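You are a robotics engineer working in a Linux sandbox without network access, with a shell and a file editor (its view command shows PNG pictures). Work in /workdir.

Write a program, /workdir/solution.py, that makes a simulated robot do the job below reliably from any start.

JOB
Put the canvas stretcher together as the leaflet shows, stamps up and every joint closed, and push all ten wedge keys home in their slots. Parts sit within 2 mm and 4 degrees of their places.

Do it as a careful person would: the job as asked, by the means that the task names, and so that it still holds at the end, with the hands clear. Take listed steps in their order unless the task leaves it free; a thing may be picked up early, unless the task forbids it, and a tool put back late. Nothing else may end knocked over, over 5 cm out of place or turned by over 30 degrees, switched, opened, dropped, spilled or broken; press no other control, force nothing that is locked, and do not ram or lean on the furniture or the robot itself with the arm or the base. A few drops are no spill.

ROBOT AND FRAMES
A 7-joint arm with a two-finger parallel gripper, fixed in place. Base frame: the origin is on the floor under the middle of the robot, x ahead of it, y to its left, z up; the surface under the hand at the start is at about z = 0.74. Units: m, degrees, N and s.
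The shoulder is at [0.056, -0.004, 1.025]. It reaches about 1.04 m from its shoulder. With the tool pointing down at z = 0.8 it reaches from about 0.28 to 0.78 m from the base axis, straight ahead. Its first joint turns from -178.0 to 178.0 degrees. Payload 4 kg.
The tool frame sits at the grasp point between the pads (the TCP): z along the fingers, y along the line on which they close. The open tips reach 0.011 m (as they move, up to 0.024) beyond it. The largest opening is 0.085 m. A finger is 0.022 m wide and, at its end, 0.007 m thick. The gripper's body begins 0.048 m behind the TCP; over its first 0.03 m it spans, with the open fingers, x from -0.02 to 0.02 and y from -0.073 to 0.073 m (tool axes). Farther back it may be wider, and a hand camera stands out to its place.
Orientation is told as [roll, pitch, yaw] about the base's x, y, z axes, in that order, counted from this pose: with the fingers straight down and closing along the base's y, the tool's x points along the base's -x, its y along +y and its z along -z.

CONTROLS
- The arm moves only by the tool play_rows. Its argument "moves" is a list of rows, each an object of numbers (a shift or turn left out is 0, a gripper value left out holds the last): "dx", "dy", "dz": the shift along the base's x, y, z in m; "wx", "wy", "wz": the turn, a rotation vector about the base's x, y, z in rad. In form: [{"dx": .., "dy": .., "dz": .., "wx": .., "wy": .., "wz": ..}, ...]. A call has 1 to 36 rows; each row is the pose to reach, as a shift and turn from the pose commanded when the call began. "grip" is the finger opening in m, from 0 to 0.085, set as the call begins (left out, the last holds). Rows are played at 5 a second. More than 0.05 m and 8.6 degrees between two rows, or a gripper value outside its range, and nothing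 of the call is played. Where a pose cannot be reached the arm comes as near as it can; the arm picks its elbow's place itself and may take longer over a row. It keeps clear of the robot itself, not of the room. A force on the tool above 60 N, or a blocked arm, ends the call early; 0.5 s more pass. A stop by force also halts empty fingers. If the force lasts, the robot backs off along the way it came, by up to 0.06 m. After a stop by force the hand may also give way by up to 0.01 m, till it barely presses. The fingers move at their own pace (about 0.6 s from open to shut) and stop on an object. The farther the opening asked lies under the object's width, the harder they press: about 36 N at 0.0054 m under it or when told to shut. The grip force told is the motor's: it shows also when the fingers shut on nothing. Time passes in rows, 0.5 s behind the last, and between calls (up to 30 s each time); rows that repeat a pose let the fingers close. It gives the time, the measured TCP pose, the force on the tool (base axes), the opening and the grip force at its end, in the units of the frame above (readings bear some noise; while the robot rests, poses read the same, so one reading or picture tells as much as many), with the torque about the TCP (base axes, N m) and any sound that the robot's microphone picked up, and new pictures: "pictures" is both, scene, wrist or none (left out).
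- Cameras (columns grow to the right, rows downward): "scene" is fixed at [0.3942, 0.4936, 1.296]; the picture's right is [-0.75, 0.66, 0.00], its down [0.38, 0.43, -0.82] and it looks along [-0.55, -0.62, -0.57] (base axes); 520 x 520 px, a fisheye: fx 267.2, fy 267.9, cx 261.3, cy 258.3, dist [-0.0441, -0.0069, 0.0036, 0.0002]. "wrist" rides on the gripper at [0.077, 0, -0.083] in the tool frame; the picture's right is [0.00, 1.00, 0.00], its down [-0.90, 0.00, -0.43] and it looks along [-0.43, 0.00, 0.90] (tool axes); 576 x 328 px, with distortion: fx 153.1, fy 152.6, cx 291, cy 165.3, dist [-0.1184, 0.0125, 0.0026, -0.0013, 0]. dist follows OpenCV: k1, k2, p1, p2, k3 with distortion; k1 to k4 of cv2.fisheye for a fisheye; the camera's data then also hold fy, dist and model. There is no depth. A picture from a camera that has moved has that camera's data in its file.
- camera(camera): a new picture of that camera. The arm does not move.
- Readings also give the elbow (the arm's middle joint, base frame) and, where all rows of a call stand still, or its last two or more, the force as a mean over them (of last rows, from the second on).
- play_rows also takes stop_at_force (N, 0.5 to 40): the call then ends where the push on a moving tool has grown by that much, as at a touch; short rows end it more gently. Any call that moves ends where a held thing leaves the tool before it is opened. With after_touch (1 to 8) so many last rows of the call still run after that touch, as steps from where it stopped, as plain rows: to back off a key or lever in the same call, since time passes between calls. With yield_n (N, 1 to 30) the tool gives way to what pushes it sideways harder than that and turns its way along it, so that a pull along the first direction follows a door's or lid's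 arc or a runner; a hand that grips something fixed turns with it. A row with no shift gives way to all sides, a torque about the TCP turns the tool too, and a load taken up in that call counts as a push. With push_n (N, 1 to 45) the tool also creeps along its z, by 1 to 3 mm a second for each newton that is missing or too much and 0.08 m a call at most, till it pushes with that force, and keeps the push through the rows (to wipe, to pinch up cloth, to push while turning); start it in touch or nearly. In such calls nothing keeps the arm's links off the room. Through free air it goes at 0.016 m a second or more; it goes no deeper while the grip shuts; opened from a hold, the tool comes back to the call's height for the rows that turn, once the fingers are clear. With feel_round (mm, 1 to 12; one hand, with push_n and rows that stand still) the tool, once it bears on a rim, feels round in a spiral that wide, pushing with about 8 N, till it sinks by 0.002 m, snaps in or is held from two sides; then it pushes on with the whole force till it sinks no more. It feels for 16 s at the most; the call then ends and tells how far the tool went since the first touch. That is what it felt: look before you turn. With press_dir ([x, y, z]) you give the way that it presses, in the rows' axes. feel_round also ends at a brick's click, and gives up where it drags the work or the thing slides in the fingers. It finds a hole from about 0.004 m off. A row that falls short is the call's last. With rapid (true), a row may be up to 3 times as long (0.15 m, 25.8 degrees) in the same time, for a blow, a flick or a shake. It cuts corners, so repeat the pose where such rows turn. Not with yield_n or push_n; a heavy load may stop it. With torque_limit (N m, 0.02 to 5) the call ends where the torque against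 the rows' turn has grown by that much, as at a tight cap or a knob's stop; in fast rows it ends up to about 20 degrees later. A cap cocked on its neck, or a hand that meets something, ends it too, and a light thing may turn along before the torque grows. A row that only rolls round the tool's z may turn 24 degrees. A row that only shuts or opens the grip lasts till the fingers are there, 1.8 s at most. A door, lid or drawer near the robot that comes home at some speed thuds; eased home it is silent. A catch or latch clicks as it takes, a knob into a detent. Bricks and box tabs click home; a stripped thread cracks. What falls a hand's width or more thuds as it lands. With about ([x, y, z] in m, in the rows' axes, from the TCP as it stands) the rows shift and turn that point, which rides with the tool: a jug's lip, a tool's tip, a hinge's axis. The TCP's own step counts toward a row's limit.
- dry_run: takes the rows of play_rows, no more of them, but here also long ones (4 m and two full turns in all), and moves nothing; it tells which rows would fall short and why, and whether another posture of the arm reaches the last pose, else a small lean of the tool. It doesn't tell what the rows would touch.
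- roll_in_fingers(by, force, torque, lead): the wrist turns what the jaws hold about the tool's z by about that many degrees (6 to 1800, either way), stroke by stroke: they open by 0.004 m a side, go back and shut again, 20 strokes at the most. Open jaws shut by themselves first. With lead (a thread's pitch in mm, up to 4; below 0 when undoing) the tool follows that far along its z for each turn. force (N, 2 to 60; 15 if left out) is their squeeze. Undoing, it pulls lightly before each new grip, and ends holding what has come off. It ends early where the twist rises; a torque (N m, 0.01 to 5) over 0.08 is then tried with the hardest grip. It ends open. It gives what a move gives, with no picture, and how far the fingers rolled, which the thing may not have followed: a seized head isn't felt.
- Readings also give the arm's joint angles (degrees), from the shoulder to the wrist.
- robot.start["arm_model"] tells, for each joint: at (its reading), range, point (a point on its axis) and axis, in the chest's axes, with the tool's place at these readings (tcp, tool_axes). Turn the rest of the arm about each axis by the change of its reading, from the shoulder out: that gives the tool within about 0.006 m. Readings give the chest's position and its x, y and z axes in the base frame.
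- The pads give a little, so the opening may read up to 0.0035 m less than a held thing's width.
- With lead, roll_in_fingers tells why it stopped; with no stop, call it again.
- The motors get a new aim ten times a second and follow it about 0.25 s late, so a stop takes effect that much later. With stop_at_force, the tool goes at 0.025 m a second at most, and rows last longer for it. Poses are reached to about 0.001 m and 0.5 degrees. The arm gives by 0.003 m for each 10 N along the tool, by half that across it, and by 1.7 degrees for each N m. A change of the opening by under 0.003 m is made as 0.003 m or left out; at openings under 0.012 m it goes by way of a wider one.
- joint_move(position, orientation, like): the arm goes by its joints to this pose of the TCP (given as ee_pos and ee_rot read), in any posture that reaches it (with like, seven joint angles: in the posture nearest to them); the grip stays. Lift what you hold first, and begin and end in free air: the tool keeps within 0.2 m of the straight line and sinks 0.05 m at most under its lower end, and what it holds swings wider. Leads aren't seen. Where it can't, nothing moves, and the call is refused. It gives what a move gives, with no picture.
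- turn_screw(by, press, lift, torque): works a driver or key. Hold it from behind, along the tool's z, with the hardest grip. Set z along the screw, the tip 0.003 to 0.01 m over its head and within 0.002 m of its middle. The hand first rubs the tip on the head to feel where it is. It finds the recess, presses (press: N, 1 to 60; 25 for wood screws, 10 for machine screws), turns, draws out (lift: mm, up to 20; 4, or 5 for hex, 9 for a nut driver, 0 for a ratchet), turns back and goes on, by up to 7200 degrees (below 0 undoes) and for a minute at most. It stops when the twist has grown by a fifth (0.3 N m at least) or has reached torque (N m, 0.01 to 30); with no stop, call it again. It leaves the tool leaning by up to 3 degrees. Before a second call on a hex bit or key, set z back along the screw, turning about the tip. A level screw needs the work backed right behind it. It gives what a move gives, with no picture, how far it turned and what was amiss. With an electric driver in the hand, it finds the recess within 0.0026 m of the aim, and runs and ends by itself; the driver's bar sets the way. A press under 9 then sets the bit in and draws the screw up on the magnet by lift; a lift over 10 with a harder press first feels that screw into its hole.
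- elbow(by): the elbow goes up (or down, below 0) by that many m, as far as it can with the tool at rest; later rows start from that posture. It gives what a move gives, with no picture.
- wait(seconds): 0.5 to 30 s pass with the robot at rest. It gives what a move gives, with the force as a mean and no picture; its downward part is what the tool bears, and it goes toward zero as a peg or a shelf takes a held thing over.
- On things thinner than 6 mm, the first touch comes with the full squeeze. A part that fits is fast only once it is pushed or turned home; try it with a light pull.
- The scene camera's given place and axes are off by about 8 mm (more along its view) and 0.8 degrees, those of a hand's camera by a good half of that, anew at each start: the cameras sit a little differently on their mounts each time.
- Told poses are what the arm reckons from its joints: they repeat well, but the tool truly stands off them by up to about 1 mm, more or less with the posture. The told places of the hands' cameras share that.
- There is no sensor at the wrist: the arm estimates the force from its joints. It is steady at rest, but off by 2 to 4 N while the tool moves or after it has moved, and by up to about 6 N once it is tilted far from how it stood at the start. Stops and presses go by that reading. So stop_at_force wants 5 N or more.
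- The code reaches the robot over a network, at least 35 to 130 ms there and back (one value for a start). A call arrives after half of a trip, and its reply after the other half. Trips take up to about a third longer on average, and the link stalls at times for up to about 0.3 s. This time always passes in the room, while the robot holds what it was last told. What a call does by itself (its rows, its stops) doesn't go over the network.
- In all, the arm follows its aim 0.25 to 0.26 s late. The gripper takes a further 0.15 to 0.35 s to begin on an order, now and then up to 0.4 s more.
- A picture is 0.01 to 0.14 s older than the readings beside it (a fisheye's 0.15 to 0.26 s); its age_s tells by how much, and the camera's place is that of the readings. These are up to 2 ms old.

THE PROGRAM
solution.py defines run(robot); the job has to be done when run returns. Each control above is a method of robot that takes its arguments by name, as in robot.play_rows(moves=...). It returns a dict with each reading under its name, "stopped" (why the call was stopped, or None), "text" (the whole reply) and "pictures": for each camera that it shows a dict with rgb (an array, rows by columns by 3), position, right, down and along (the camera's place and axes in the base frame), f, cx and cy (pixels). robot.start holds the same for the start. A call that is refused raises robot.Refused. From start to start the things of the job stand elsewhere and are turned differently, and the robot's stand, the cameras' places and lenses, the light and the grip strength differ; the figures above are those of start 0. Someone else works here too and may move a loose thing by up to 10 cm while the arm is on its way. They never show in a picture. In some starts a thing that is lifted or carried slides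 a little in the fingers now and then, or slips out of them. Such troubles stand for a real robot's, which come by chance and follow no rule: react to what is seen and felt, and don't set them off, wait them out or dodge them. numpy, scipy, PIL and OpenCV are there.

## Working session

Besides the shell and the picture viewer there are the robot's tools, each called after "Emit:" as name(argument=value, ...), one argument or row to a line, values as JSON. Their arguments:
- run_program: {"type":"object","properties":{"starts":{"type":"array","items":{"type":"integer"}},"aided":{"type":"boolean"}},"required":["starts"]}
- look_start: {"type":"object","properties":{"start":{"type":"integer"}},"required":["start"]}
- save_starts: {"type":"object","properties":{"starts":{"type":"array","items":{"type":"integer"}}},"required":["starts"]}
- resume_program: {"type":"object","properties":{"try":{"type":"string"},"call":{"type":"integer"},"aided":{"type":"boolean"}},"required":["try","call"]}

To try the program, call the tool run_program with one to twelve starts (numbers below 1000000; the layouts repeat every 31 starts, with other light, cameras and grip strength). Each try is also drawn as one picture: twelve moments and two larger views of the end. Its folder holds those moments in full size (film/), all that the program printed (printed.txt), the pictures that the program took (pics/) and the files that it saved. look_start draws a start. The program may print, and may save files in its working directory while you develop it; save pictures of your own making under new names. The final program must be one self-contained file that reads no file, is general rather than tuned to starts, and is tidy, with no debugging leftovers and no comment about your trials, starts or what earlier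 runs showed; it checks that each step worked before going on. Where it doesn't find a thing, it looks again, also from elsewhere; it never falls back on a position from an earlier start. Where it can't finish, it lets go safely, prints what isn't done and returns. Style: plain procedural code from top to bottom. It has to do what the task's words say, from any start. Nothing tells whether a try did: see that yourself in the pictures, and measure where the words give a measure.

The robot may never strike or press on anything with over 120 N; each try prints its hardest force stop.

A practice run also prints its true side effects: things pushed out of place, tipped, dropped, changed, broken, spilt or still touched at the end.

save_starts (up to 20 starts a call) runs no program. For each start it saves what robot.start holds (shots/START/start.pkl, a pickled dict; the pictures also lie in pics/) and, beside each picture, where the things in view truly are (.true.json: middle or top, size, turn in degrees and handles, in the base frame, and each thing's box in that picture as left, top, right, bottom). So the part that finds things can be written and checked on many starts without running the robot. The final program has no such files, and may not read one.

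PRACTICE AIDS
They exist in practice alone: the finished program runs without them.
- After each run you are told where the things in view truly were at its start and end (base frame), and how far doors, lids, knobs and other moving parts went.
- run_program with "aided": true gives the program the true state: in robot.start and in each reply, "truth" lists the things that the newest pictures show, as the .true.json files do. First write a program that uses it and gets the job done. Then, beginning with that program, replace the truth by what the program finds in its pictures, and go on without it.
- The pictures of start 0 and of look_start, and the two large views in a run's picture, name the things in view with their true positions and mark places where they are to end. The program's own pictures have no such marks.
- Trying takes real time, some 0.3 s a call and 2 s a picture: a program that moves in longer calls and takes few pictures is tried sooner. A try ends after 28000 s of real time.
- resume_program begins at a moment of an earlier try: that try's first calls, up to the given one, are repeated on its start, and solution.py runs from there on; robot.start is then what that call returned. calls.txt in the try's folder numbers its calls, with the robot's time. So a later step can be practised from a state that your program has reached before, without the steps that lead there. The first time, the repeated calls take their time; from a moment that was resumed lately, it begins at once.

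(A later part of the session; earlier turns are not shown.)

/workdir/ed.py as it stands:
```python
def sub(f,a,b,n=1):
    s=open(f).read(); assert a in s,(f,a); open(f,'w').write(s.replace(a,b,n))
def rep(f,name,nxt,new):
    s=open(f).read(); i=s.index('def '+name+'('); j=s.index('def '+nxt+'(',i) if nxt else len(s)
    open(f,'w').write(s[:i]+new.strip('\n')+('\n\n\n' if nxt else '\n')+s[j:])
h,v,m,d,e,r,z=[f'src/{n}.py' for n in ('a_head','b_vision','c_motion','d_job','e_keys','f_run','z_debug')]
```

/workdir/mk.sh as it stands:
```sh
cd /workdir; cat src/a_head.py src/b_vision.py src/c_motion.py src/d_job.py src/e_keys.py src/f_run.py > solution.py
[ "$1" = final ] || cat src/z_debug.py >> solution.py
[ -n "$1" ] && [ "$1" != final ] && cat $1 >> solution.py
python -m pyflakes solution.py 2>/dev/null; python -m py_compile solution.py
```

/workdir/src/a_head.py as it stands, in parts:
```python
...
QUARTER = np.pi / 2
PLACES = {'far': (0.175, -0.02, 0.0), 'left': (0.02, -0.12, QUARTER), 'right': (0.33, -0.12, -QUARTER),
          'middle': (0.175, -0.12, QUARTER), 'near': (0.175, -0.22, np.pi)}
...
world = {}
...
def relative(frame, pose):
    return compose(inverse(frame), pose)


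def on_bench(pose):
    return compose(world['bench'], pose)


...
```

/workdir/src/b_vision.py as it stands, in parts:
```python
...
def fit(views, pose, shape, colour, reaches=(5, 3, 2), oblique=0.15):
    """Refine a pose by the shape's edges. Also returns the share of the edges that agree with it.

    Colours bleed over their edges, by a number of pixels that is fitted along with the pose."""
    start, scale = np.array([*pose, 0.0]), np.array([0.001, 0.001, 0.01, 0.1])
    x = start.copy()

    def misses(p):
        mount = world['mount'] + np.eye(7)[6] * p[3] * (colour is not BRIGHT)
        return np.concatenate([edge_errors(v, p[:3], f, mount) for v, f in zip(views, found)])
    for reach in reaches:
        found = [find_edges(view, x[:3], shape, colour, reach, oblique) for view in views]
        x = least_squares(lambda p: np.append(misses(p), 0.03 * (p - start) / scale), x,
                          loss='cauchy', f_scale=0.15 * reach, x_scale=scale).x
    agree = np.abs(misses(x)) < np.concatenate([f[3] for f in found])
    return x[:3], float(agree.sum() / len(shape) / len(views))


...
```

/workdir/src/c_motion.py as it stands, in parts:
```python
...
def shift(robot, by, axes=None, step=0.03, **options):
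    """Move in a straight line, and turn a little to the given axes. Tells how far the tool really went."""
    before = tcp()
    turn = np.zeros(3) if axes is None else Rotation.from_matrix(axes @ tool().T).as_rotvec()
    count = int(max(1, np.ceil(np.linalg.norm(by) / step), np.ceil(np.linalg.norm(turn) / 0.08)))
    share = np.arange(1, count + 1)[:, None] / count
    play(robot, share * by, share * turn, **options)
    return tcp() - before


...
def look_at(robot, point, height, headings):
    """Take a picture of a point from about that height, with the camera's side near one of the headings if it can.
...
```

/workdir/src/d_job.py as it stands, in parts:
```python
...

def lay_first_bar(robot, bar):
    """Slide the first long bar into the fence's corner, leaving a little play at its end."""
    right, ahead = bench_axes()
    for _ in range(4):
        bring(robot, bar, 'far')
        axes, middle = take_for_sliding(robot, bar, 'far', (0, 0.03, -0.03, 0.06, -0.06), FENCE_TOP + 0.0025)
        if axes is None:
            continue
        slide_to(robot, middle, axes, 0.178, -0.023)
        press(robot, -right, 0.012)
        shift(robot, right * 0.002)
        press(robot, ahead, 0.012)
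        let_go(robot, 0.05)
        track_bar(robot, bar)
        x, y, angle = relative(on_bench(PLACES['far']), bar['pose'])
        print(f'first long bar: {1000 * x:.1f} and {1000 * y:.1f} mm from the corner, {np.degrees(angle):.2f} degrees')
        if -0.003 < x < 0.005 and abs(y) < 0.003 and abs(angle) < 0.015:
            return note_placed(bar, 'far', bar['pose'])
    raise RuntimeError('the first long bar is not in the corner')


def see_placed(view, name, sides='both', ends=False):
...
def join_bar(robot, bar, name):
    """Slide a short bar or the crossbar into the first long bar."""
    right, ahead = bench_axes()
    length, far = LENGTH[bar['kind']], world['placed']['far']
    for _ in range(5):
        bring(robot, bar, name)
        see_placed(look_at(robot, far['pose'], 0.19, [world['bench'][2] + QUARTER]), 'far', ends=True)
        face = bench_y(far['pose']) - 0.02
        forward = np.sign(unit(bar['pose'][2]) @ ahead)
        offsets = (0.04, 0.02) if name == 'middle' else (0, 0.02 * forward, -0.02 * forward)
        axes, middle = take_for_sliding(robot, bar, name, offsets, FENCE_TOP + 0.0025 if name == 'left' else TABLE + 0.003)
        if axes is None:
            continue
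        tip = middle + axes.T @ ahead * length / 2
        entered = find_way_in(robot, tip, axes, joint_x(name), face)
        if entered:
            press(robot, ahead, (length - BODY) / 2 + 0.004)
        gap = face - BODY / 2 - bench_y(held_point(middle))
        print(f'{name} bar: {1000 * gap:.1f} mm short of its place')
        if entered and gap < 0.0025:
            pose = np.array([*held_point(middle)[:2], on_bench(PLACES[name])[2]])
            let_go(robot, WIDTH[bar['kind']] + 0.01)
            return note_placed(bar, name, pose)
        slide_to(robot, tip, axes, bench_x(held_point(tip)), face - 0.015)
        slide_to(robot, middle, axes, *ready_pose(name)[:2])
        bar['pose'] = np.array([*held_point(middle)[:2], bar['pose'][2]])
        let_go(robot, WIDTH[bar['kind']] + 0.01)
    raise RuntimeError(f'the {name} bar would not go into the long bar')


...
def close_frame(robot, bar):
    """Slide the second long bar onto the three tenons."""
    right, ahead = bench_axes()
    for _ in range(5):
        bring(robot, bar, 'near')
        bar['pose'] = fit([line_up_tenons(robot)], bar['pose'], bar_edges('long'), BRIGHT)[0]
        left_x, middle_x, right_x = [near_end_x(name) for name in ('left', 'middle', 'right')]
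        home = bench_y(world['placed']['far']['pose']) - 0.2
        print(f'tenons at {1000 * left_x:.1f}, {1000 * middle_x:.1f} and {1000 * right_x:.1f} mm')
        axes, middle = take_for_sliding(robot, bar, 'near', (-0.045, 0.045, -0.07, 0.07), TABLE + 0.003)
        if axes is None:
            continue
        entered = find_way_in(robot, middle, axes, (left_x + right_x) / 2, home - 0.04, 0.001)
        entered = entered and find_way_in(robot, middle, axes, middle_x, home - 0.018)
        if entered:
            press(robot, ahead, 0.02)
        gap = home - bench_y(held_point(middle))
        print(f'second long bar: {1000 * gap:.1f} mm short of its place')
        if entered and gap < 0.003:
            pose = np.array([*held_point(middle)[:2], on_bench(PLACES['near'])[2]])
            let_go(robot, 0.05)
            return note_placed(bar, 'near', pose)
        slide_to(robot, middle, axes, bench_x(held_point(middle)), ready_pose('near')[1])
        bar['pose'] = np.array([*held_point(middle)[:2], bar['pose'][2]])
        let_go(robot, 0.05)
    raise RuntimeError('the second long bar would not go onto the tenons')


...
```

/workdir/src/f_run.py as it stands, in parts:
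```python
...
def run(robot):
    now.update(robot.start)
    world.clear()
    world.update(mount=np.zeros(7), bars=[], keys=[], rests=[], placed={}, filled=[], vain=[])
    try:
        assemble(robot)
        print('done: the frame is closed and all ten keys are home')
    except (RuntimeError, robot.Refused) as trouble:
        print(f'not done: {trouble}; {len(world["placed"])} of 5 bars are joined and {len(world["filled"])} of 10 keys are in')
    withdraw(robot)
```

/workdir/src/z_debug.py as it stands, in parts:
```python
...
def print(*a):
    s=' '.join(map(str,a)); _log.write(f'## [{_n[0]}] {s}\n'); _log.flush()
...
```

Emit:
resume_program(
  try="027_start14",
  call=442,
  aided=true,
)

```text
start 14: the program ran to its end; ended at 772 s after 82 calls; force stops 0; side effects: none; picture: runs/028_start14/film.png
truly, at the start (base frame, m): short stretcher bar middle [0.576, -0.134, 0.75], turned 140.0 degrees; short stretcher bar middle [0.236, -0.668, 0.75], turned -140.0 degrees; crossbar middle [0.401, -0.206, 0.75], turned -39.0 degrees; long stretcher bar middle [0.226, -0.458, 0.75], turned 43.0 degrees; wedge key middle [0.604, 0.068, 0.751], turned 139.0 degrees; wedge key middle [-0.05, -0.474, 0.751], turned -59.0 degrees; wedge key middle [0.644, 0.034, 0.751], turned 139.0 degrees; wedge key middle [-0.023, -0.519, 0.751], turned -59.0 degrees; wedge key middle [0.683, 0.0, 0.751], turned 139.0 degrees; wedge key middle [0.004, -0.563, 0.751], turned -59.0 degrees; wedge key middle [0.722, -0.034, 0.751], turned 139.0 degrees; wedge key middle [0.032, -0.607, 0.751], turned -59.0 degrees; wedge key middle [0.761, -0.068, 0.751], turned 139.0 degrees; wedge key middle [0.059, -0.652, 0.751], turned -59.0 degrees; long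 stretcher bar middle [0.424, -0.382, 0.75], turned -135.0 degrees; key rest middle [0.684, 0.002, 0.744], turned -131.0 degrees
truly, at the end (base frame, m): short stretcher bar middle [0.464, -0.202, 0.75], turned -45.0 degrees; short stretcher bar middle [0.245, -0.421, 0.75], turned 135.0 degrees; crossbar middle [0.354, -0.311, 0.75], turned -45.0 degrees; long stretcher bar middle [0.284, -0.241, 0.75], turned 45.0 degrees; wedge key middle [0.604, 0.068, 0.751], turned 139.0 degrees; wedge key middle [-0.051, -0.475, 0.751], turned -59.0 degrees; wedge key middle [0.644, 0.034, 0.751], turned 139.0 degrees; wedge key middle [-0.024, -0.519, 0.751], turned -59.0 degrees; wedge key middle [0.683, 0.0, 0.751], turned 139.0 degrees; wedge key middle [0.0, -0.562, 0.751], turned -49.0 degrees; wedge key middle [0.722, -0.034, 0.751], turned 139.0 degrees; wedge key middle [0.147, -0.524, 0.742], turned 77.0 degrees; wedge key middle [0.761, -0.068, 0.751], turned 139.0 degrees; wedge key middle [0.057, -0.653, 0.751], turned -59.0 degrees; long stretcher bar middle [0.425, -0.382, 0.75], turned -135.0 degrees; leaflet middle [0.617, -0.491, 0.873], turned -133.0 degrees
## [81] done: the frame is closed and all ten keys are home
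```

```bash
cd /workdir && python sm.py 028 | cut -c1-1800
```

```text
===== runs/028_start14
[18] the free end of the left bar is 15.8 mm out of line | [26] the free end of the right bar is -3.6 mm out of line | [34] tenons at 21.2, 176.9 and 334.1 mm | [58] second long bar: -0.5s | [81] frame: 0.7 | [81] done: the frame is closed and all ten keys are home
```

```bash
cd /workdir && cat > p4.py <<'E'
from ed import *
sub(m,"count = int(max(1, np.ceil(np.linalg.norm(by) / step), np.ceil(np.linalg.norm(turn) / 0.08)))","count = int(np.clip(np.ceil(max(np.linalg.norm(by) / step, np.linalg.norm(turn) / 0.08)), 1, 36))")
sub(v,"agree.sum() / len(shape) / len(views)","agree.sum() / max(1, len(shape)) / len(views)")
sub(r,"except (RuntimeError, robot.Refused)","except (RuntimeError, ValueError, robot.Refused)")
sub(d,'''        see_placed(look_at(robot, far['pose'], 0.19, [world['bench'][2] + QUARTER]), 'far', ends=True)
''','''        seen = see_placed(look_at(robot, far['pose'], 0.19, [world['bench'][2] + QUARTER]), 'far', ends=True)
        if len(world['placed']) == 1 and not (seen and in_the_corner(far, 0.003)):
            print('the first long bar has left the corner')
            world['bars'].append(world['placed'].pop('far'))
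            lay_first_bar(robot, far)
            continue
''')
sub(d,'''        x, y, angle = relative(on_bench(PLACES['far']), bar['pose'])
        print(f'first long bar: {1000 * x:.1f} and {1000 * y:.1f} mm from the corner, {np.degrees(angle):.2f} degrees')
        if -0.003 < x < 0.005 and abs(y) < 0.003 and abs(angle) < 0.015:
            return''','''        if in_the_corner(bar):
            return''')
sub(d,'''def lay_first_bar(''','''def in_the_corner(bar, slack=0.0):
    x, y, angle = relative(on_bench(PLACES['far']), bar['pose'])
    print(f'first long bar: {1000 * x:.1f} and {1000 * y:.1f} mm from the corner, {np.degrees(angle):.2f} degrees')
    return max(abs(x - 0.001) - 0.001, abs(y), 0.2 * abs(angle)) < 0.003 + slack


def lay_first_bar(''')
sub(d,"if entered and gap < 0.0025:","if entered and -0.008 < gap < 0.0025:")
sub(d,"if entered and gap < 0.003:","if entered and -0.008 < gap < 0.003:")
E
python p4.py; bash mk.sh; ls runs/023_start2 | head -30 | tr '\n' ' '; ls *.py | tr '\n' ' '; cat runs/023_start2/printed.txt | head -5; ls runs/023_start2/film | tr '\n' ' '
```

```text
calls.txt film film.png log.txt pics printed.txt solution.py w_0034_build_frame.pkl w_0057_join_bar.pkl w_0095_join_bar.pkl w_0148_join_bar.pkl w_0196_close_frame.pkl w_0242_tighten.pkl w_0262_set_key.pkl w_0262_set_keys.pkl w_0294_set_key.pkl w_0328_set_key.pkl w_0361_set_key.pkl w_0404_set_key.pkl w_0438_set_key.pkl w_0486_tighten.pkl w_0524_set_key.pkl w_0524_set_keys.pkl w_0557_set_key.pkl w_0605_set_key.pkl w_0651_set_key.pkl w_0709_tighten.pkl w_end.pkl base.py bl.py body_d.py body_drop.py body_k.py cmp.py crop.py dl.py ed.py fit0.py kin.py lay.py lg.py m2.py m3.py m4.py m5.py m6.py mos.py off.py p1.py p2.py p3.py p4.py res.py sheet.py sm.py solution.py t1.py t2.py t3.py t4.py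 t5.py t6.py t7.py t8.py tf.py tf2.py tk.py tk2.py tk3.py tk4.py tk5.py tr.py vis.py x_bardrop.py x_res.py ## [761] done: the frame is closed and all ten keys are home

00_0s.png 01_43s.png 02_86s.png 03_123s.png 04_174s.png 05_251s.png 06_387s.png 07_534s.png 08_700s.png 09_821s.png 10_962s.png 11_1106s.png 
```

Emit:
run_program(
  starts=[31,36,38,41,42,43,44,45,46,32,34,35],
  aided=true,
)

```text
start 31: the program ran to its end; ended at 1230 s after 824 calls; force stops 0; side effects: none; picture: runs/029_start31/film.png
truly, at the start (base frame, m): short stretcher bar middle [0.429, -0.307, 0.75], turned 89.0 degrees; short stretcher bar middle [0.154, -0.519, 0.75], turned -49.0 degrees; crossbar middle [0.826, -0.296, 0.75], turned -82.0 degrees; long stretcher bar middle [0.289, -0.559, 0.75], turned 135.0 degrees; wedge key middle [0.554, 0.003, 0.751], turned 162.0 degrees; wedge key middle [0.011, -0.538, 0.751], turned -35.0 degrees; wedge key middle [0.603, -0.013, 0.751], turned 162.0 degrees; wedge key middle [0.054, -0.567, 0.751], turned -35.0 degrees; wedge key middle [0.653, -0.03, 0.751], turned 162.0 degrees; wedge key middle [0.096, -0.597, 0.751], turned -35.0 degrees; wedge key middle [0.702, -0.046, 0.751], turned 162.0 degrees; wedge key middle [0.139, -0.627, 0.751], turned -35.0 degrees; wedge key middle [0.752, -0.062, 0.751], turned 162.0 degrees; wedge key middle [0.181, -0.657, 0.751], turned -35.0 degrees; long stretcher bar middle [0.53, -0.417, 0.75], turned -135.0 degrees; key rest middle [0.654, -0.027, 0.744], turned -108.0 degrees
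truly, at the end (base frame, m): short stretcher bar middle [0.57, -0.237, 0.75], turned -45.0 degrees; short stretcher bar middle [0.351, -0.456, 0.75], turned 135.0 degrees; crossbar middle [0.46, -0.347, 0.75], turned -45.0 degrees; long stretcher bar middle [0.39, -0.276, 0.75], turned 45.0 degrees; wedge key middle [0.59, -0.324, 0.746], turned -135.0 degrees; wedge key middle [0.484, -0.431, 0.746], turned -135.0 degrees; wedge key middle [0.439, -0.476, 0.746], turned -135.0 degrees; wedge key middle [0.331, -0.368, 0.746], turned 45.0 degrees; wedge key middle [0.438, -0.263, 0.746], turned 46.0 degrees; wedge key middle [0.482, -0.217, 0.746], turned 45.0 degrees; wedge key middle [0.59, -0.29, 0.753], turned -45.0 degrees; wedge key middle [0.517, -0.217, 0.753], turned -45.0 degrees; wedge key middle [0.331, -0.402, 0.753], turned 135.0 degrees; wedge key middle [0.405, -0.476, 0.753], turned 135.0 degrees; long stretcher bar middle [0.531, -0.417, 0.75], turned -135.0 degrees; leaflet middle [0.677, -0.58, 0.873], turned -140.0 degrees
## [823] done: the frame is closed and all ten keys are home

start 36: the program ran to its end; ended at 1149 s after 794 calls; force stops 0; side effects: none; picture: runs/029_start36/film.png
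truly, at the start (base frame, m): short stretcher bar middle [0.454, 0.568, 0.75], turned -179.0 degrees; short stretcher bar middle [0.385, -0.245, 0.75], turned 174.0 degrees; crossbar middle [0.321, 0.14, 0.75], turned 90.0 degrees; long stretcher bar middle [0.48, -0.467, 0.75], turned -18.0 degrees; wedge key middle [0.23, 0.335, 0.751], turned -163.0 degrees; wedge key middle [0.231, -0.315, 0.751], turned -8.0 degrees; wedge key middle [0.28, 0.351, 0.751], turned -163.0 degrees; wedge key middle [0.283, -0.322, 0.751], turned -8.0 degrees; wedge key middle [0.329, 0.366, 0.751], turned -163.0 degrees; wedge key middle [0.334, -0.329, 0.751], turned -8.0 degrees; wedge key middle [0.379, 0.382, 0.751], turned -163.0 degrees; wedge key middle [0.386, -0.336, 0.751], turned -8.0 degrees; wedge key middle [0.429, 0.397, 0.751], turned -163.0 degrees; wedge key middle [0.437, -0.343, 0.751], turned -8.0 degrees; long stretcher bar middle [0.486, 0.05, 0.75], turned -91.0 degrees; leaflet middle [0.698, 0.093, 0.873], turned -96.0 degrees
truly, at the end (base frame, m): short stretcher bar middle [0.421, 0.235, 0.75], turned 0.0 degrees; short stretcher bar middle [0.42, -0.075, 0.75], turned 180.0 degrees; crossbar middle [0.421, 0.08, 0.75], turned 0.0 degrees; long stretcher bar middle [0.32, 0.08, 0.75], turned 90.0 degrees; wedge key middle [0.497, 0.037, 0.746], turned -91.0 degrees; wedge key middle [0.496, 0.187, 0.746], turned -90.0 degrees; wedge key middle [0.345, -0.026, 0.746], turned 91.0 degrees; wedge key middle [0.497, -0.026, 0.746], turned -91.0 degrees; wedge key middle [0.345, 0.188, 0.746], turned 90.0 degrees; wedge key middle [0.345, 0.124, 0.746], turned 90.0 degrees; wedge key middle [0.472, 0.212, 0.753], turned 0.0 degrees; wedge key middle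 [0.369, 0.212, 0.753], turned 1.0 degrees; wedge key middle [0.368, -0.051, 0.753], turned -180.0 degrees; wedge key middle [0.472, -0.051, 0.753], turned 179.0 degrees; long stretcher bar middle [0.52, 0.08, 0.75], turned -90.0 degrees; leaflet middle [0.698, 0.093, 0.873], turned -96.0 degrees
## [793] done: the frame is closed and all ten keys are home

start 38: the program ran to its end; ended at 1095 s after 758 calls; force stops 0; side effects: none; picture: runs/029_start38/film.png
truly, at the start (base frame, m): short stretcher bar middle [0.318, -0.363, 0.75], turned -92.0 degrees; short stretcher bar middle [0.116, -0.595, 0.75], turned -46.0 degrees; crossbar middle [0.439, -0.12, 0.75], turned 26.0 degrees; long stretcher bar middle [0.197, -0.574, 0.75], turned 132.0 degrees; wedge key middle [0.574, -0.16, 0.751], turned 148.0 degrees; wedge key middle [0.012, -0.59, 0.751], turned -70.0 degrees; wedge key middle [0.618, -0.188, 0.751], turned 148.0 degrees; wedge key middle [0.029, -0.639, 0.751], turned -70.0 degrees; wedge key middle [0.662, -0.216, 0.751], turned 148.0 degrees; wedge key middle [0.047, -0.688, 0.751], turned -70.0 degrees; wedge key middle [0.706, -0.243, 0.751], turned 148.0 degrees; wedge key middle [0.065, -0.737, 0.751], turned -70.0 degrees; wedge key middle [0.75, -0.271, 0.751], turned 148.0 degrees; wedge key middle [0.083, -0.785, 0.751], turned -70.0 degrees; long stretcher bar middle [0.436, -0.49, 0.75], turned 44.0 degrees
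truly, at the end (base frame, m): short stretcher bar middle [0.499, -0.307, 0.75], turned -45.0 degrees; short stretcher bar middle [0.279, -0.527, 0.75], turned 136.0 degrees; crossbar middle [0.39, -0.417, 0.75], turned -45.0 degrees; long stretcher bar middle [0.319, -0.346, 0.75], turned 45.0 degrees; wedge key middle [0.519, -0.395, 0.746], turned -135.0 degrees; wedge key middle [0.413, -0.501, 0.746], turned -135.0 degrees; wedge key middle [0.368, -0.547, 0.746], turned -135.0 degrees; wedge key middle [0.26, -0.438, 0.746], turned 45.0 degrees; wedge key middle [0.366, -0.332, 0.746], turned 46.0 degrees; wedge key middle [0.412, -0.288, 0.746], turned 45.0 degrees; wedge key middle [0.445, -0.287, 0.753], turned -46.0 degrees; wedge key middle [0.519, -0.361, 0.753], turned -44.0 degrees; wedge key middle [0.333, -0.546, 0.753], turned 135.0 degrees; wedge key middle [0.259, -0.474, 0.753], turned 135.0 degrees; long stretcher bar middle [0.46, -0.488, 0.75], turned -135.0 degrees; leaflet middle [0.578, -0.674, 0.873], turned -129.0 degrees
## [757] done: the frame is closed and all ten keys are home

start 41: the program ran to its end; ended at 1135 s after 776 calls; force stops 0; side effects: none; picture: runs/029_start41/film.png
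truly, at the start (base frame, m): short stretcher bar middle [0.55, 0.337, 0.75], turned -1.0 degrees; short stretcher bar middle [0.35, -0.359, 0.75], turned 1.0 degrees; crossbar middle [0.334, 0.486, 0.75], turned 13.0 degrees; long stretcher bar middle [0.42, -0.276, 0.75], turned -175.0 degrees; wedge key middle [0.267, 0.386, 0.751], turned -175.0 degrees; wedge key middle [0.409, -0.537, 0.751], turned 33.0 degrees; wedge key middle [0.319, 0.39, 0.751], turned -175.0 degrees; wedge key middle [0.452, -0.508, 0.751], turned 33.0 degrees; wedge key middle [0.371, 0.395, 0.751], turned -175.0 degrees; wedge key middle [0.496, -0.48, 0.751], turned 33.0 degrees; wedge key middle [0.423, 0.399, 0.751], turned -175.0 degrees; wedge key middle [0.54, -0.452, 0.751], turned 33.0 degrees; wedge key middle [0.474, 0.403, 0.751], turned -175.0 degrees; wedge key middle [0.583, -0.424, 0.751], turned 33.0 degrees; long stretcher bar middle [0.386, -0.048, 0.75], turned -105.0 degrees; leaflet middle [0.69, 0.032, 0.873], turned -90.0 degrees
truly, at the end (base frame, m): short stretcher bar middle [0.42, 0.135, 0.75], turned 0.0 degrees; short stretcher bar middle [0.42, -0.176, 0.75], turned -180.0 degrees; crossbar middle [0.421, -0.02, 0.75], turned 0.0 degrees; long stretcher bar middle [0.32, -0.02, 0.75], turned 90.0 degrees; wedge key middle [0.497, 0.087, 0.746], turned -91.0 degrees; wedge key middle [0.344, 0.088, 0.746], turned 90.0 degrees; wedge key middle [0.497, -0.062, 0.746], turned -90.0 degrees; wedge key middle [0.368, 0.112, 0.753], turned -1.0 degrees; wedge key middle [0.497, -0.126, 0.746], turned -91.0 degrees; wedge key middle [0.472, 0.112, 0.753], turned 0.0 degrees; wedge key middle [0.344, -0.126, 0.746], turned 90.0 degrees; wedge key middle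 [0.472, -0.152, 0.753], turned -180.0 degrees; wedge key middle [0.344, 0.023, 0.746], turned 90.0 degrees; wedge key middle [0.368, -0.152, 0.753], turned -180.0 degrees; long stretcher bar middle [0.52, -0.02, 0.75], turned -90.0 degrees; leaflet middle [0.69, 0.032, 0.873], turned -90.0 degrees
## [775] done: the frame is closed and all ten keys are home

start 42: the program ran to its end; ended at 1117 s after 779 calls; force stops 0; side effects: none; picture: runs/029_start42/film.png
truly, at the start (base frame, m): short stretcher bar middle [0.619, -0.07, 0.75], turned 154.0 degrees; short stretcher bar middle [0.187, -0.548, 0.75], turned -55.0 degrees; crossbar middle [0.804, -0.249, 0.75], turned 88.0 degrees; long stretcher bar middle [0.434, -0.416, 0.75], turned 81.0 degrees; wedge key middle [0.663, 0.088, 0.751], turned 135.0 degrees; wedge key middle [0.05, -0.615, 0.751], turned -34.0 degrees; wedge key middle [0.7, 0.051, 0.751], turned 135.0 degrees; wedge key middle [0.093, -0.644, 0.751], turned -34.0 degrees; wedge key middle [0.737, 0.014, 0.751], turned 135.0 degrees; wedge key middle [0.136, -0.673, 0.751], turned -34.0 degrees; wedge key middle [0.773, -0.022, 0.751], turned 135.0 degrees; wedge key middle [0.179, -0.702, 0.751], turned -34.0 degrees; wedge key middle [0.81, -0.059, 0.751], turned 135.0 degrees; wedge key middle [0.222, -0.732, 0.751], turned -34.0 degrees; long stretcher bar middle [0.378, -0.211, 0.75], turned 51.0 degrees
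truly, at the end (base frame, m): short stretcher bar middle [0.57, -0.237, 0.75], turned -45.0 degrees; short stretcher bar middle [0.351, -0.456, 0.75], turned 135.0 degrees; crossbar middle [0.46, -0.347, 0.75], turned 135.0 degrees; long stretcher bar middle [0.531, -0.417, 0.75], turned -135.0 degrees; wedge key middle [0.59, -0.324, 0.746], turned -135.0 degrees; wedge key middle [0.484, -0.431, 0.746], turned -135.0 degrees; wedge key middle [0.331, -0.369, 0.746], turned 45.0 degrees; wedge key middle [0.439, -0.476, 0.746], turned -135.0 degrees; wedge key middle [0.482, -0.217, 0.746], turned 45.0 degrees; wedge key middle [0.437, -0.262, 0.746], turned 45.0 degrees; wedge key middle [0.59, -0.29, 0.753], turned -45.0 degrees; wedge key middle [0.517, -0.217, 0.753], turned -45.0 degrees; wedge key middle [0.332, -0.402, 0.753], turned 135.0 degrees; wedge key middle [0.404, -0.476, 0.753], turned 135.0 degrees; long stretcher bar middle [0.39, -0.276, 0.75], turned 45.0 degrees; leaflet middle [0.616, -0.593, 0.873], turned -134.0 degrees
## [778] done: the frame is closed and all ten keys are home

start 43: the program ran to its end; ended at 1059 s after 751 calls; force stops 0; side effects: none; picture: runs/029_start43/film.png
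truly, at the start (base frame, m): short stretcher bar middle [0.343, -0.233, 0.75], turned -122.0 degrees; short stretcher bar middle [0.184, -0.494, 0.75], turned -49.0 degrees; crossbar middle [0.681, -0.142, 0.75], turned -36.0 degrees; long stretcher bar middle [0.261, -0.429, 0.75], turned 134.0 degrees; wedge key middle [0.656, 0.054, 0.751], turned 129.0 degrees; wedge key middle [0.12, -0.57, 0.751], turned -65.0 degrees; wedge key middle [0.689, 0.014, 0.751], turned 129.0 degrees; wedge key middle [0.142, -0.618, 0.751], turned -65.0 degrees; wedge key middle [0.722, -0.027, 0.751], turned 129.0 degrees; wedge key middle [0.164, -0.665, 0.751], turned -65.0 degrees; wedge key middle [0.755, -0.067, 0.751], turned 129.0 degrees; wedge key middle [0.186, -0.712, 0.751], turned -65.0 degrees; wedge key middle [0.208, -0.759, 0.751], turned -65.0 degrees; long stretcher bar middle [0.467, -0.314, 0.75], turned 48.0 degrees; key rest middle [0.724, -0.025, 0.744], turned -141.0 degrees
truly, at the end (base frame, m): short stretcher bar middle [0.351, -0.385, 0.75], turned 135.0 degrees; short stretcher bar middle [0.57, -0.166, 0.75], turned -45.0 degrees; crossbar middle [0.46, -0.276, 0.75], turned -45.0 degrees; long stretcher bar middle [0.39, -0.205, 0.75], turned 45.0 degrees; wedge key middle [0.484, -0.36, 0.746], turned -135.0 degrees; wedge key middle [0.59, -0.254, 0.746], turned -134.0 degrees; wedge key middle [0.331, -0.298, 0.746], turned 46.0 degrees; wedge key middle [0.439, -0.405, 0.746], turned -135.0 degrees; wedge key middle [0.437, -0.192, 0.746], turned 45.0 degrees; wedge key middle [0.483, -0.147, 0.746], turned 45.0 degrees; wedge key middle [0.517, -0.146, 0.753], turned -45.0 degrees; wedge key middle [0.59, -0.219, 0.753], turned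 -45.0 degrees; wedge key middle [0.405, -0.404, 0.753], turned 135.0 degrees; wedge key middle [0.331, -0.332, 0.753], turned 135.0 degrees; long stretcher bar middle [0.531, -0.346, 0.75], turned -135.0 degrees; leaflet middle [0.73, -0.44, 0.873], turned -128.0 degrees
## [750] done: the frame is closed and all ten keys are home

start 44: the program ran to its end; ended at 453 s after 353 calls; force stops 0; side effects: none; picture: runs/029_start44/film.png
truly, at the start (base frame, m): short stretcher bar middle [0.519, -0.065, 0.75], turned -26.0 degrees; short stretcher bar middle [0.298, -0.334, 0.75], turned 25.0 degrees; crossbar middle [0.678, 0.103, 0.75], turned 119.0 degrees; long stretcher bar middle [0.256, -0.554, 0.75], turned -47.0 degrees; wedge key middle [0.602, 0.053, 0.751], turned 121.0 degrees; wedge key middle [0.629, 0.008, 0.751], turned 121.0 degrees; wedge key middle [0.656, -0.036, 0.751], turned 121.0 degrees; wedge key middle [0.061, -0.528, 0.751], turned -52.0 degrees; wedge key middle [0.683, -0.081, 0.751], turned 121.0 degrees; wedge key middle [0.093, -0.57, 0.751], turned -52.0 degrees; wedge key middle [0.71, -0.125, 0.751], turned 121.0 degrees; wedge key middle [0.125, -0.611, 0.751], turned -52.0 degrees; long stretcher bar middle [0.46, -0.346, 0.75], turned -135.0 degrees; key rest middle [0.658, -0.035, 0.744], turned -149.0 degrees
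truly, at the end (base frame, m): short stretcher bar middle [0.498, -0.166, 0.75], turned -46.0 degrees; short stretcher bar middle [0.279, -0.387, 0.75], turned 135.0 degrees; crossbar middle [0.387, -0.275, 0.75], turned 134.0 degrees; long stretcher bar middle [0.284, -0.167, 0.75], turned 45.0 degrees; wedge key middle [0.602, 0.053, 0.751], turned 121.0 degrees; wedge key middle [0.629, 0.008, 0.751], turned 121.0 degrees; wedge key middle [0.656, -0.036, 0.751], turned 121.0 degrees; wedge key middle [0.683, -0.081, 0.751], turned 121.0 degrees; wedge key middle [0.71, -0.125, 0.751], turned 121.0 degrees; long stretcher bar middle [0.458, -0.348, 0.75], turned -135.0 degrees; key rest middle [0.658, -0.035, 0.744], turned -149.0 degrees; leaflet middle [0.616, -0.453, 0.873], turned -126.0 degrees
## [352] not done: the second long bar would not go onto the tenons; 4 of 5 bars are joined and 0 of 10 keys are in

start 45: the program ran to its end; ended at 1164 s after 824 calls; force stops 0; side effects: none; picture: runs/029_start45/film.png
truly, at the start (base frame, m): short stretcher bar middle [0.576, -0.134, 0.75], turned 140.0 degrees; short stretcher bar middle [0.236, -0.668, 0.75], turned -140.0 degrees; crossbar middle [0.401, -0.206, 0.75], turned -39.0 degrees; long stretcher bar middle [0.226, -0.458, 0.75], turned 43.0 degrees; wedge key middle [0.604, 0.068, 0.751], turned 139.0 degrees; wedge key middle [-0.05, -0.474, 0.751], turned -59.0 degrees; wedge key middle [0.644, 0.034, 0.751], turned 139.0 degrees; wedge key middle [-0.023, -0.519, 0.751], turned -59.0 degrees; wedge key middle [0.683, 0.0, 0.751], turned 139.0 degrees; wedge key middle [0.004, -0.563, 0.751], turned -59.0 degrees; wedge key middle [0.722, -0.034, 0.751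], turned 139.0 degrees; wedge key middle [0.032, -0.607, 0.751], turned -59.0 degrees; wedge key middle [0.761, -0.068, 0.751], turned 139.0 degrees; wedge key middle [0.059, -0.652, 0.751], turned -59.0 degrees; long stretcher bar middle [0.424, -0.382, 0.75], turned -135.0 degrees; leaflet middle [0.617, -0.491, 0.873], turned -133.0 degrees
truly, at the end (base frame, m): short stretcher bar middle [0.464, -0.201, 0.75], turned -45.0 degrees; short stretcher bar middle [0.245, -0.421, 0.75], turned 135.0 degrees; crossbar middle [0.354, -0.311, 0.75], turned -45.0 degrees; long stretcher bar middle [0.284, -0.241, 0.75], turned 45.0 degrees; wedge key middle [0.333, -0.44, 0.746], turned -135.0 degrees; wedge key middle [0.484, -0.289, 0.746], turned -135.0 degrees; wedge key middle [0.331, -0.227, 0.746], turned 45.0 degrees; wedge key middle [0.378, -0.395, 0.746], turned -136.0 degrees; wedge key middle [0.41, -0.181, 0.753], turned -46.0 degrees; wedge key middle [0.225, -0.333, 0.746], turned 45.0 degrees; wedge key middle [0.299, -0.44, 0.753], turned 135.0 degrees; wedge key middle [0.376, -0.182, 0.746], turned 45.0 degrees; wedge key middle [0.225, -0.367, 0.753], turned 135.0 degrees; wedge key middle [0.484, -0.255, 0.753], turned -44.0 degrees; long stretcher bar middle [0.425, -0.382, 0.75], turned -135.0 degrees; leaflet middle [0.617, -0.491, 0.873], turned -133.0 degrees
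## [823] done: the frame is closed and all ten keys are home

start 46: the program ran to its end; ended at 1192 s after 820 calls; force stops 0; side effects: none; picture: runs/029_start46/film.png
truly, at the start (base frame, m): short stretcher bar middle [0.414, -0.112, 0.75], turned 101.0 degrees; short stretcher bar middle [0.259, -0.365, 0.75], turned 42.0 degrees; crossbar middle [0.683, 0.16, 0.75], turned -20.0 degrees; long stretcher bar middle [0.23, -0.616, 0.75], turned -137.0 degrees; wedge key middle [0.613, 0.049, 0.751], turned 142.0 degrees; wedge key middle [0.06, -0.407, 0.751], turned -57.0 degrees; wedge key middle [0.654, 0.017, 0.751], turned 142.0 degrees; wedge key middle [0.088, -0.451, 0.751], turned -57.0 degrees; wedge key middle [0.695, -0.015, 0.751], turned 142.0 degrees; wedge key middle [0.116, -0.495, 0.751], turned -57.0 degrees; wedge key middle [0.736, -0.047, 0.751], turned 142.0 degrees; wedge key middle [0.144, -0.539, 0.751], turned -57.0 degrees; wedge key middle [0.172, -0.583, 0.751], turned -57.0 degrees; long stretcher bar middle [0.679, -0.171, 0.75], turned -42.0 degrees; leaflet middle [0.574, -0.48, 0.873], turned -134.0 degrees; key rest middle [0.697, -0.013, 0.744], turned -128.0 degrees
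truly, at the end (base frame, m): short stretcher bar middle [0.499, -0.166, 0.75], turned -45.0 degrees; short stretcher bar middle [0.28, -0.386, 0.75], turned 135.0 degrees; crossbar middle [0.389, -0.276, 0.75], turned -45.0 degrees; long stretcher bar middle [0.46, -0.346, 0.75], turned -135.0 degrees; wedge key middle [0.366, -0.192, 0.746], turned 45.0 degrees; wedge key middle [0.519, -0.254, 0.746], turned -135.0 degrees; wedge key middle [0.446, -0.146, 0.753], turned -45.0 degrees; wedge key middle [0.413, -0.36, 0.746], turned -135.0 degrees; wedge key middle [0.519, -0.219, 0.753], turned -45.0 degrees; wedge key middle [0.368, -0.405, 0.746], turned -136.0 degrees; wedge key middle [0.334, -0.405, 0.753], turned 137.0 degrees; wedge key middle [0.26, -0.298, 0.746], turned 45.0 degrees; wedge key middle [0.26, -0.332, 0.753], turned 135.0 degrees; wedge key middle [0.412, -0.147, 0.746], turned 45.0 degrees; long stretcher bar middle [0.319, -0.205, 0.75], turned 45.0 degrees; leaflet middle [0.574, -0.48, 0.873], turned -134.0 degrees
## [819] done: the frame is closed and all ten keys are home

start 32: the program ran to its end; ended at 1138 s after 827 calls; force stops 0; side effects: none; picture: runs/029_start32/film.png
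truly, at the start (base frame, m): short stretcher bar middle [0.407, 0.026, 0.75], turned 18.0 degrees; short stretcher bar middle [0.449, -0.415, 0.75], turned 6.0 degrees; crossbar middle [0.38, 0.249, 0.75], turned -98.0 degrees; long stretcher bar middle [0.469, -0.324, 0.75], turned 172.0 degrees; wedge key middle [0.413, 0.407, 0.751], turned 180.0 degrees; wedge key middle [0.396, -0.511, 0.751], turned -20.0 degrees; wedge key middle [0.465, 0.407, 0.751], turned 180.0 degrees; wedge key middle [0.445, -0.528, 0.751], turned -20.0 degrees; wedge key middle [0.517, 0.407, 0.751], turned 180.0 degrees; wedge key middle [0.494, -0.546, 0.751], turned -20.0 degrees; wedge key middle [0.569, 0.407, 0.751], turned 180.0 degrees; wedge key middle [0.543, -0.564, 0.751], turned -20.0 degrees; wedge key middle [0.621, 0.407, 0.751], turned 180.0 degrees; wedge key middle [0.591, -0.581, 0.751], turned -20.0 degrees; long stretcher bar middle [0.57, -0.07, 0.75], turned -90.0 degrees; key rest middle [0.517, 0.41, 0.744], turned -90.0 degrees
truly, at the end (base frame, m): short stretcher bar middle [0.471, 0.085, 0.75], turned 0.0 degrees; short stretcher bar middle [0.47, -0.224, 0.75], turned -180.0 degrees; crossbar middle [0.471, -0.07, 0.75], turned 180.0 degrees; long stretcher bar middle [0.37, -0.07, 0.75], turned 90.0 degrees; wedge key middle [0.547, 0.037, 0.746], turned -90.0 degrees; wedge key middle [0.547, -0.177, 0.746], turned -90.0 degrees; wedge key middle [0.547, -0.113, 0.746], turned -90.0 degrees; wedge key middle [0.394, 0.037, 0.746], turned 89.0 degrees; wedge key middle [0.394, -0.177, 0.746], turned 90.0 degrees; wedge key middle [0.523, 0.062, 0.753], turned 0.0 degrees; wedge key middle [0.395, -0.027, 0.746], turned 89.0 degrees; wedge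 key middle [0.523, -0.2, 0.753], turned -180.0 degrees; wedge key middle [0.419, 0.062, 0.753], turned 0.0 degrees; wedge key middle [0.419, -0.201, 0.753], turned 180.0 degrees; long stretcher bar middle [0.57, -0.07, 0.75], turned -90.0 degrees; leaflet middle [0.81, 0.028, 0.873], turned -89.0 degrees
## [826] done: the frame is closed and all ten keys are home

start 34: the program ran to its end; ended at 1071 s after 768 calls; force stops 1, the hardest at 60 N; side effects: none; picture: runs/029_start34/film.png
truly, at the start (base frame, m): short stretcher bar middle [0.685, -0.239, 0.75], turned 48.0 degrees; short stretcher bar middle [0.259, -0.367, 0.75], turned 55.0 degrees; crossbar middle [0.701, 0.022, 0.75], turned 134.0 degrees; long stretcher bar middle [0.166, -0.57, 0.75], turned 136.0 degrees; wedge key middle [0.498, -0.021, 0.751], turned 144.0 degrees; wedge key middle [-0.018, -0.678, 0.751], turned -20.0 degrees; wedge key middle [0.54, -0.052, 0.751], turned 144.0 degrees; wedge key middle [0.031, -0.695, 0.751], turned -20.0 degrees; wedge key middle [0.583, -0.082, 0.751], turned 144.0 degrees; wedge key middle [0.08, -0.713, 0.751], turned -20.0 degrees; wedge key middle [0.129, -0.73, 0.751], turned -20.0 degrees; wedge key middle [0.178, -0.747, 0.751], turned -20.0 degrees; long stretcher bar middle [0.424, -0.452, 0.75], turned -135.0 degrees; leaflet middle [0.633, -0.526, 0.873], turned -131.0 degrees
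truly, at the end (base frame, m): short stretcher bar middle [0.464, -0.272, 0.75], turned -45.0 degrees; short stretcher bar middle [0.245, -0.491, 0.75], turned 135.0 degrees; crossbar middle [0.354, -0.382, 0.75], turned 135.0 degrees; long stretcher bar middle [0.284, -0.311, 0.75], turned 45.0 degrees; wedge key middle [0.483, -0.36, 0.746], turned -134.0 degrees; wedge key middle [0.378, -0.466, 0.746], turned -135.0 degrees; wedge key middle [0.333, -0.511, 0.746], turned -135.0 degrees; wedge key middle [0.484, -0.325, 0.753], turned -45.0 degrees; wedge key middle [0.226, -0.404, 0.746], turned 45.0 degrees; wedge key middle [0.298, -0.511, 0.753], turned 135.0 degrees; wedge key middle [0.331, -0.298, 0.746], turned 45.0 degrees; wedge key middle [0.225, -0.438, 0.753], turned 134.0 degrees; long stretcher bar middle [0.425, -0.452, 0.75], turned -135.0 degrees; leaflet middle [0.633, -0.526, 0.873], turned -131.0 degrees
## [767] done: the frame is closed and all ten keys are home

start 35: the program ran to its end; ended at 1176 s after 826 calls; force stops 0; side effects: none; picture: runs/029_start35/film.png
truly, at the start (base frame, m): short stretcher bar middle [0.499, -0.093, 0.75], turned -48.0 degrees; short stretcher bar middle [0.166, -0.605, 0.75], turned -49.0 degrees; crossbar middle [0.52, -0.005, 0.75], turned -41.0 degrees; long stretcher bar middle [0.184, -0.435, 0.75], turned 133.0 degrees; wedge key middle [0.583, 0.107, 0.751], turned 132.0 degrees; wedge key middle [-0.002, -0.633, 0.751], turned -37.0 degrees; wedge key middle [0.618, 0.068, 0.751], turned 132.0 degrees; wedge key middle [0.04, -0.664, 0.751], turned -37.0 degrees; wedge key middle [0.652, 0.03, 0.751], turned 132.0 degrees; wedge key middle [0.081, -0.696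, 0.751], turned -37.0 degrees; wedge key middle [0.687, -0.009, 0.751], turned 132.0 degrees; wedge key middle [0.123, -0.727, 0.751], turned -37.0 degrees; wedge key middle [0.721, -0.048, 0.751], turned 132.0 degrees; wedge key middle [0.164, -0.759, 0.751], turned -37.0 degrees; long stretcher bar middle [0.364, -0.297, 0.75], turned 11.0 degrees; key rest middle [0.654, 0.031, 0.744], turned -138.0 degrees
truly, at the end (base frame, m): short stretcher bar middle [0.464, -0.201, 0.75], turned -45.0 degrees; short stretcher bar middle [0.245, -0.421, 0.75], turned 135.0 degrees; crossbar middle [0.354, -0.311, 0.75], turned -45.0 degrees; long stretcher bar middle [0.284, -0.241, 0.75], turned 45.0 degrees; wedge key middle [0.484, -0.289, 0.746], turned -135.0 degrees; wedge key middle [0.331, -0.227, 0.746], turned 45.0 degrees; wedge key middle [0.378, -0.395, 0.746], turned -135.0 degrees; wedge key middle [0.333, -0.44, 0.746], turned -135.0 degrees; wedge key middle [0.484, -0.255, 0.753], turned -45.0 degrees; wedge key middle [0.226, -0.334, 0.746], turned 46.0 degrees; wedge key middle [0.299, -0.44, 0.753], turned 135.0 degrees; wedge key middle [0.225, -0.367, 0.753], turned 135.0 degrees; long stretcher bar middle [0.425, -0.382, 0.75], turned -135.0 degrees; leaflet middle [0.503, -0.573, 0.873], turned -138.0 degrees
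## [825] done: the frame is closed and all ten keys are home
```

```bash
cd /workdir; python sm.py 029_start44 | cut -c1-2500; echo; grep -h "60 N\|above 60\|force on the tool" runs/029_start34/log.txt | cut -c1-260 | head; grep -n "stopped:" runs/029_start34/log.txt | cut -c1-200
```

```text
===== runs/029_start44
[4] fence score 0.85 [ 0.602 -0.24 -2.374] | [20] fence score 0.87 [ 0.598 -0.236 -2.339] | [32] camera mount [-0.0027 0.0021 -0.0003 0.0055 0.0085 -0.0026 0.093 ] 3388 0.15 | [32] fence score 0.87 [ 0.602 -0.24 -2.374] | [34] fence [ 4.6 -4.2 0. ] 0.95 | [34] fence [0. 0. 0.] 0.96 | [34] bench [ 0.5971 -0.2377 -2.3568] leaflet [-0.077 0.323 0.036] 10 keys | [57] first long bar: -0.4 and 0.1 mm from the corner, 0.05 | [75] first long bar: -0.3 and 0.1 mm from the corner, 0.09 | [94] left bar: -0.5s | [132] right bar: -0.6s | [170] middle bar: -0.5s | [191] tenons at 18.6, 173.5 and 331.1 mm | [217] second long bar: 5.4s | [225] tenons at 18.6, 173.6 and 331.2 mm | [249] second long bar: 6.5s | [257] tenons at 18.6, 173.6 and 331.3 mm | [283] second long bar: 5.6s | [291] tenons at 19.0, 173.8 and 331.7 mm | [316] second long bar: 7.1s | [324] tenons at 18.5, 173.5 and 331.2 mm | [348] second long bar: 6.6s | [352] not done: the second long bar would not go onto the tenons; 4 of 5 bars are joined and 0 of 10 keys are in

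44 84.8 shift<feel<press<lay_first_bar d=[8.5, 8.5, -0.0] [0.423, -0.4502, 0.7734] [-0.3, 0.4, 45.4] F[-0.9, -1.3, 1.7] op0.04 [-42, 52, 16, 77, -16, 51, -72] stopped in row 2: the force on the tool changed by as much a 
46 86.7 shift<feel<press<lay_first_bar d=[5.6, 5.7, -0.0] [0.423, -0.4502, 0.7734] [-0.3, 0.5, 45.4] F[-1.2, -1.2, 3.0] op0.04 [-42, 52, 16, 77, -16, 51, -72] stopped in row 1: the force on the tool changed by as much a 
49 89.4 shift<feel<press<lay_first_bar d=[8.5, -8.5, 0.0] [0.4248, -0.4532, 0.7735] [-0.2, 0.4, 45.3] F[-1.3, -0.2, 2.6] op0.04 [-42, 53, 16, 76, -16, 52, -72] stopped in row 2: the force on the tool changed by as much a 
51 91.2 shift<feel<press<lay_first_bar d=[6.7, -6.6, 0.0] [0.425, -0.4532, 0.7735] [-0.1, 0.4, 45.1] F[-1.3, 0.2, 1.4] op0.04 [-42, 53, 16, 76, -16, 52, -72] stopped in row 2: the force on the tool changed by as much a 
68 118.3 shift<feel<carry_bar<bring d=[-0.0, -0.0, -34.0] [0.2035, -0.4563, 0.7641] [0.0, 0.1, 135.5] F[0.3, -1.2, 1.2] op0.04 [-76, 44, -5, 99, 6, 36, 22] stopped in row 5: the force on the tool changed by as much a 
89 143.7 shift<feel<press<join_bar d=[31.2, -31.0, 0.0] [0.2453, -0.4916, 0.7637] [0.1, -0.1, 135.3] F[-1.1, -1.0, 1.3] op0.04 [-71, 48, -3, 89, 4, 42, 21] stopped in row 6: the force on the tool changed by as much a 
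91 145.5 shift<feel<press<join_bar d=[6.3, -6.3, 0.0] [0.2451, -0.4919, 0.7636] [0.1, -0.1, 135.3] F[-0.8, -1.0, 2.4] op0.04 [-71, 48, -3, 89, 4, 42, 21] stopped in row 2: the force on the tool changed by as much a 
106 171.3 shift<feel<carry_bar<bring d=[-0.0, -0.0, -34.0] [0.4098, -0.2485, 0.7632] [0.0, 0.1, 135.3] F[0.6, -0.1, 2.1] op0.04 [-34, 40, 1, 110, -2, 29, -6] stopped in row 5: the force on the tool changed by as much a 
128 197.7 shift<feel<press<join_bar d=[31.2, -31.0, 0.0] [0.4653, -0.2728, 0.7741] [0.0, -0.7, 135.3] F[-2.2, -1.7, 1.6] op0.04 [-32, 44, 2, 96, -2, 40, -8] stopped in row 6: the force on the tool changed by as much a 
130 199.6 shift<feel<press<join_bar d=[6.3, -6.3, 0.0] [0.4654, -0.2729, 0.774] [-0.1, -0.6, 135.2] F[-2.8, -1.1, 4.9] op0.04 [-33, 44, 2, 96, -2, 39, -8] stopped in row 2: the force on the tool changed by as much a 
311:## [143]   stopped: stopped in row 7: the held thing left the tool; the commanded pose is now the measured one
344:## [156]   stopped: stopped in row 2: the held thing left the tool; the commanded pose is now the measured one
1349:## [606]   stopped: stopped in row 1: the force on the tool passed its limit at 60 N (the readings are from after the stop); the commanded pose is now the measured one
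```

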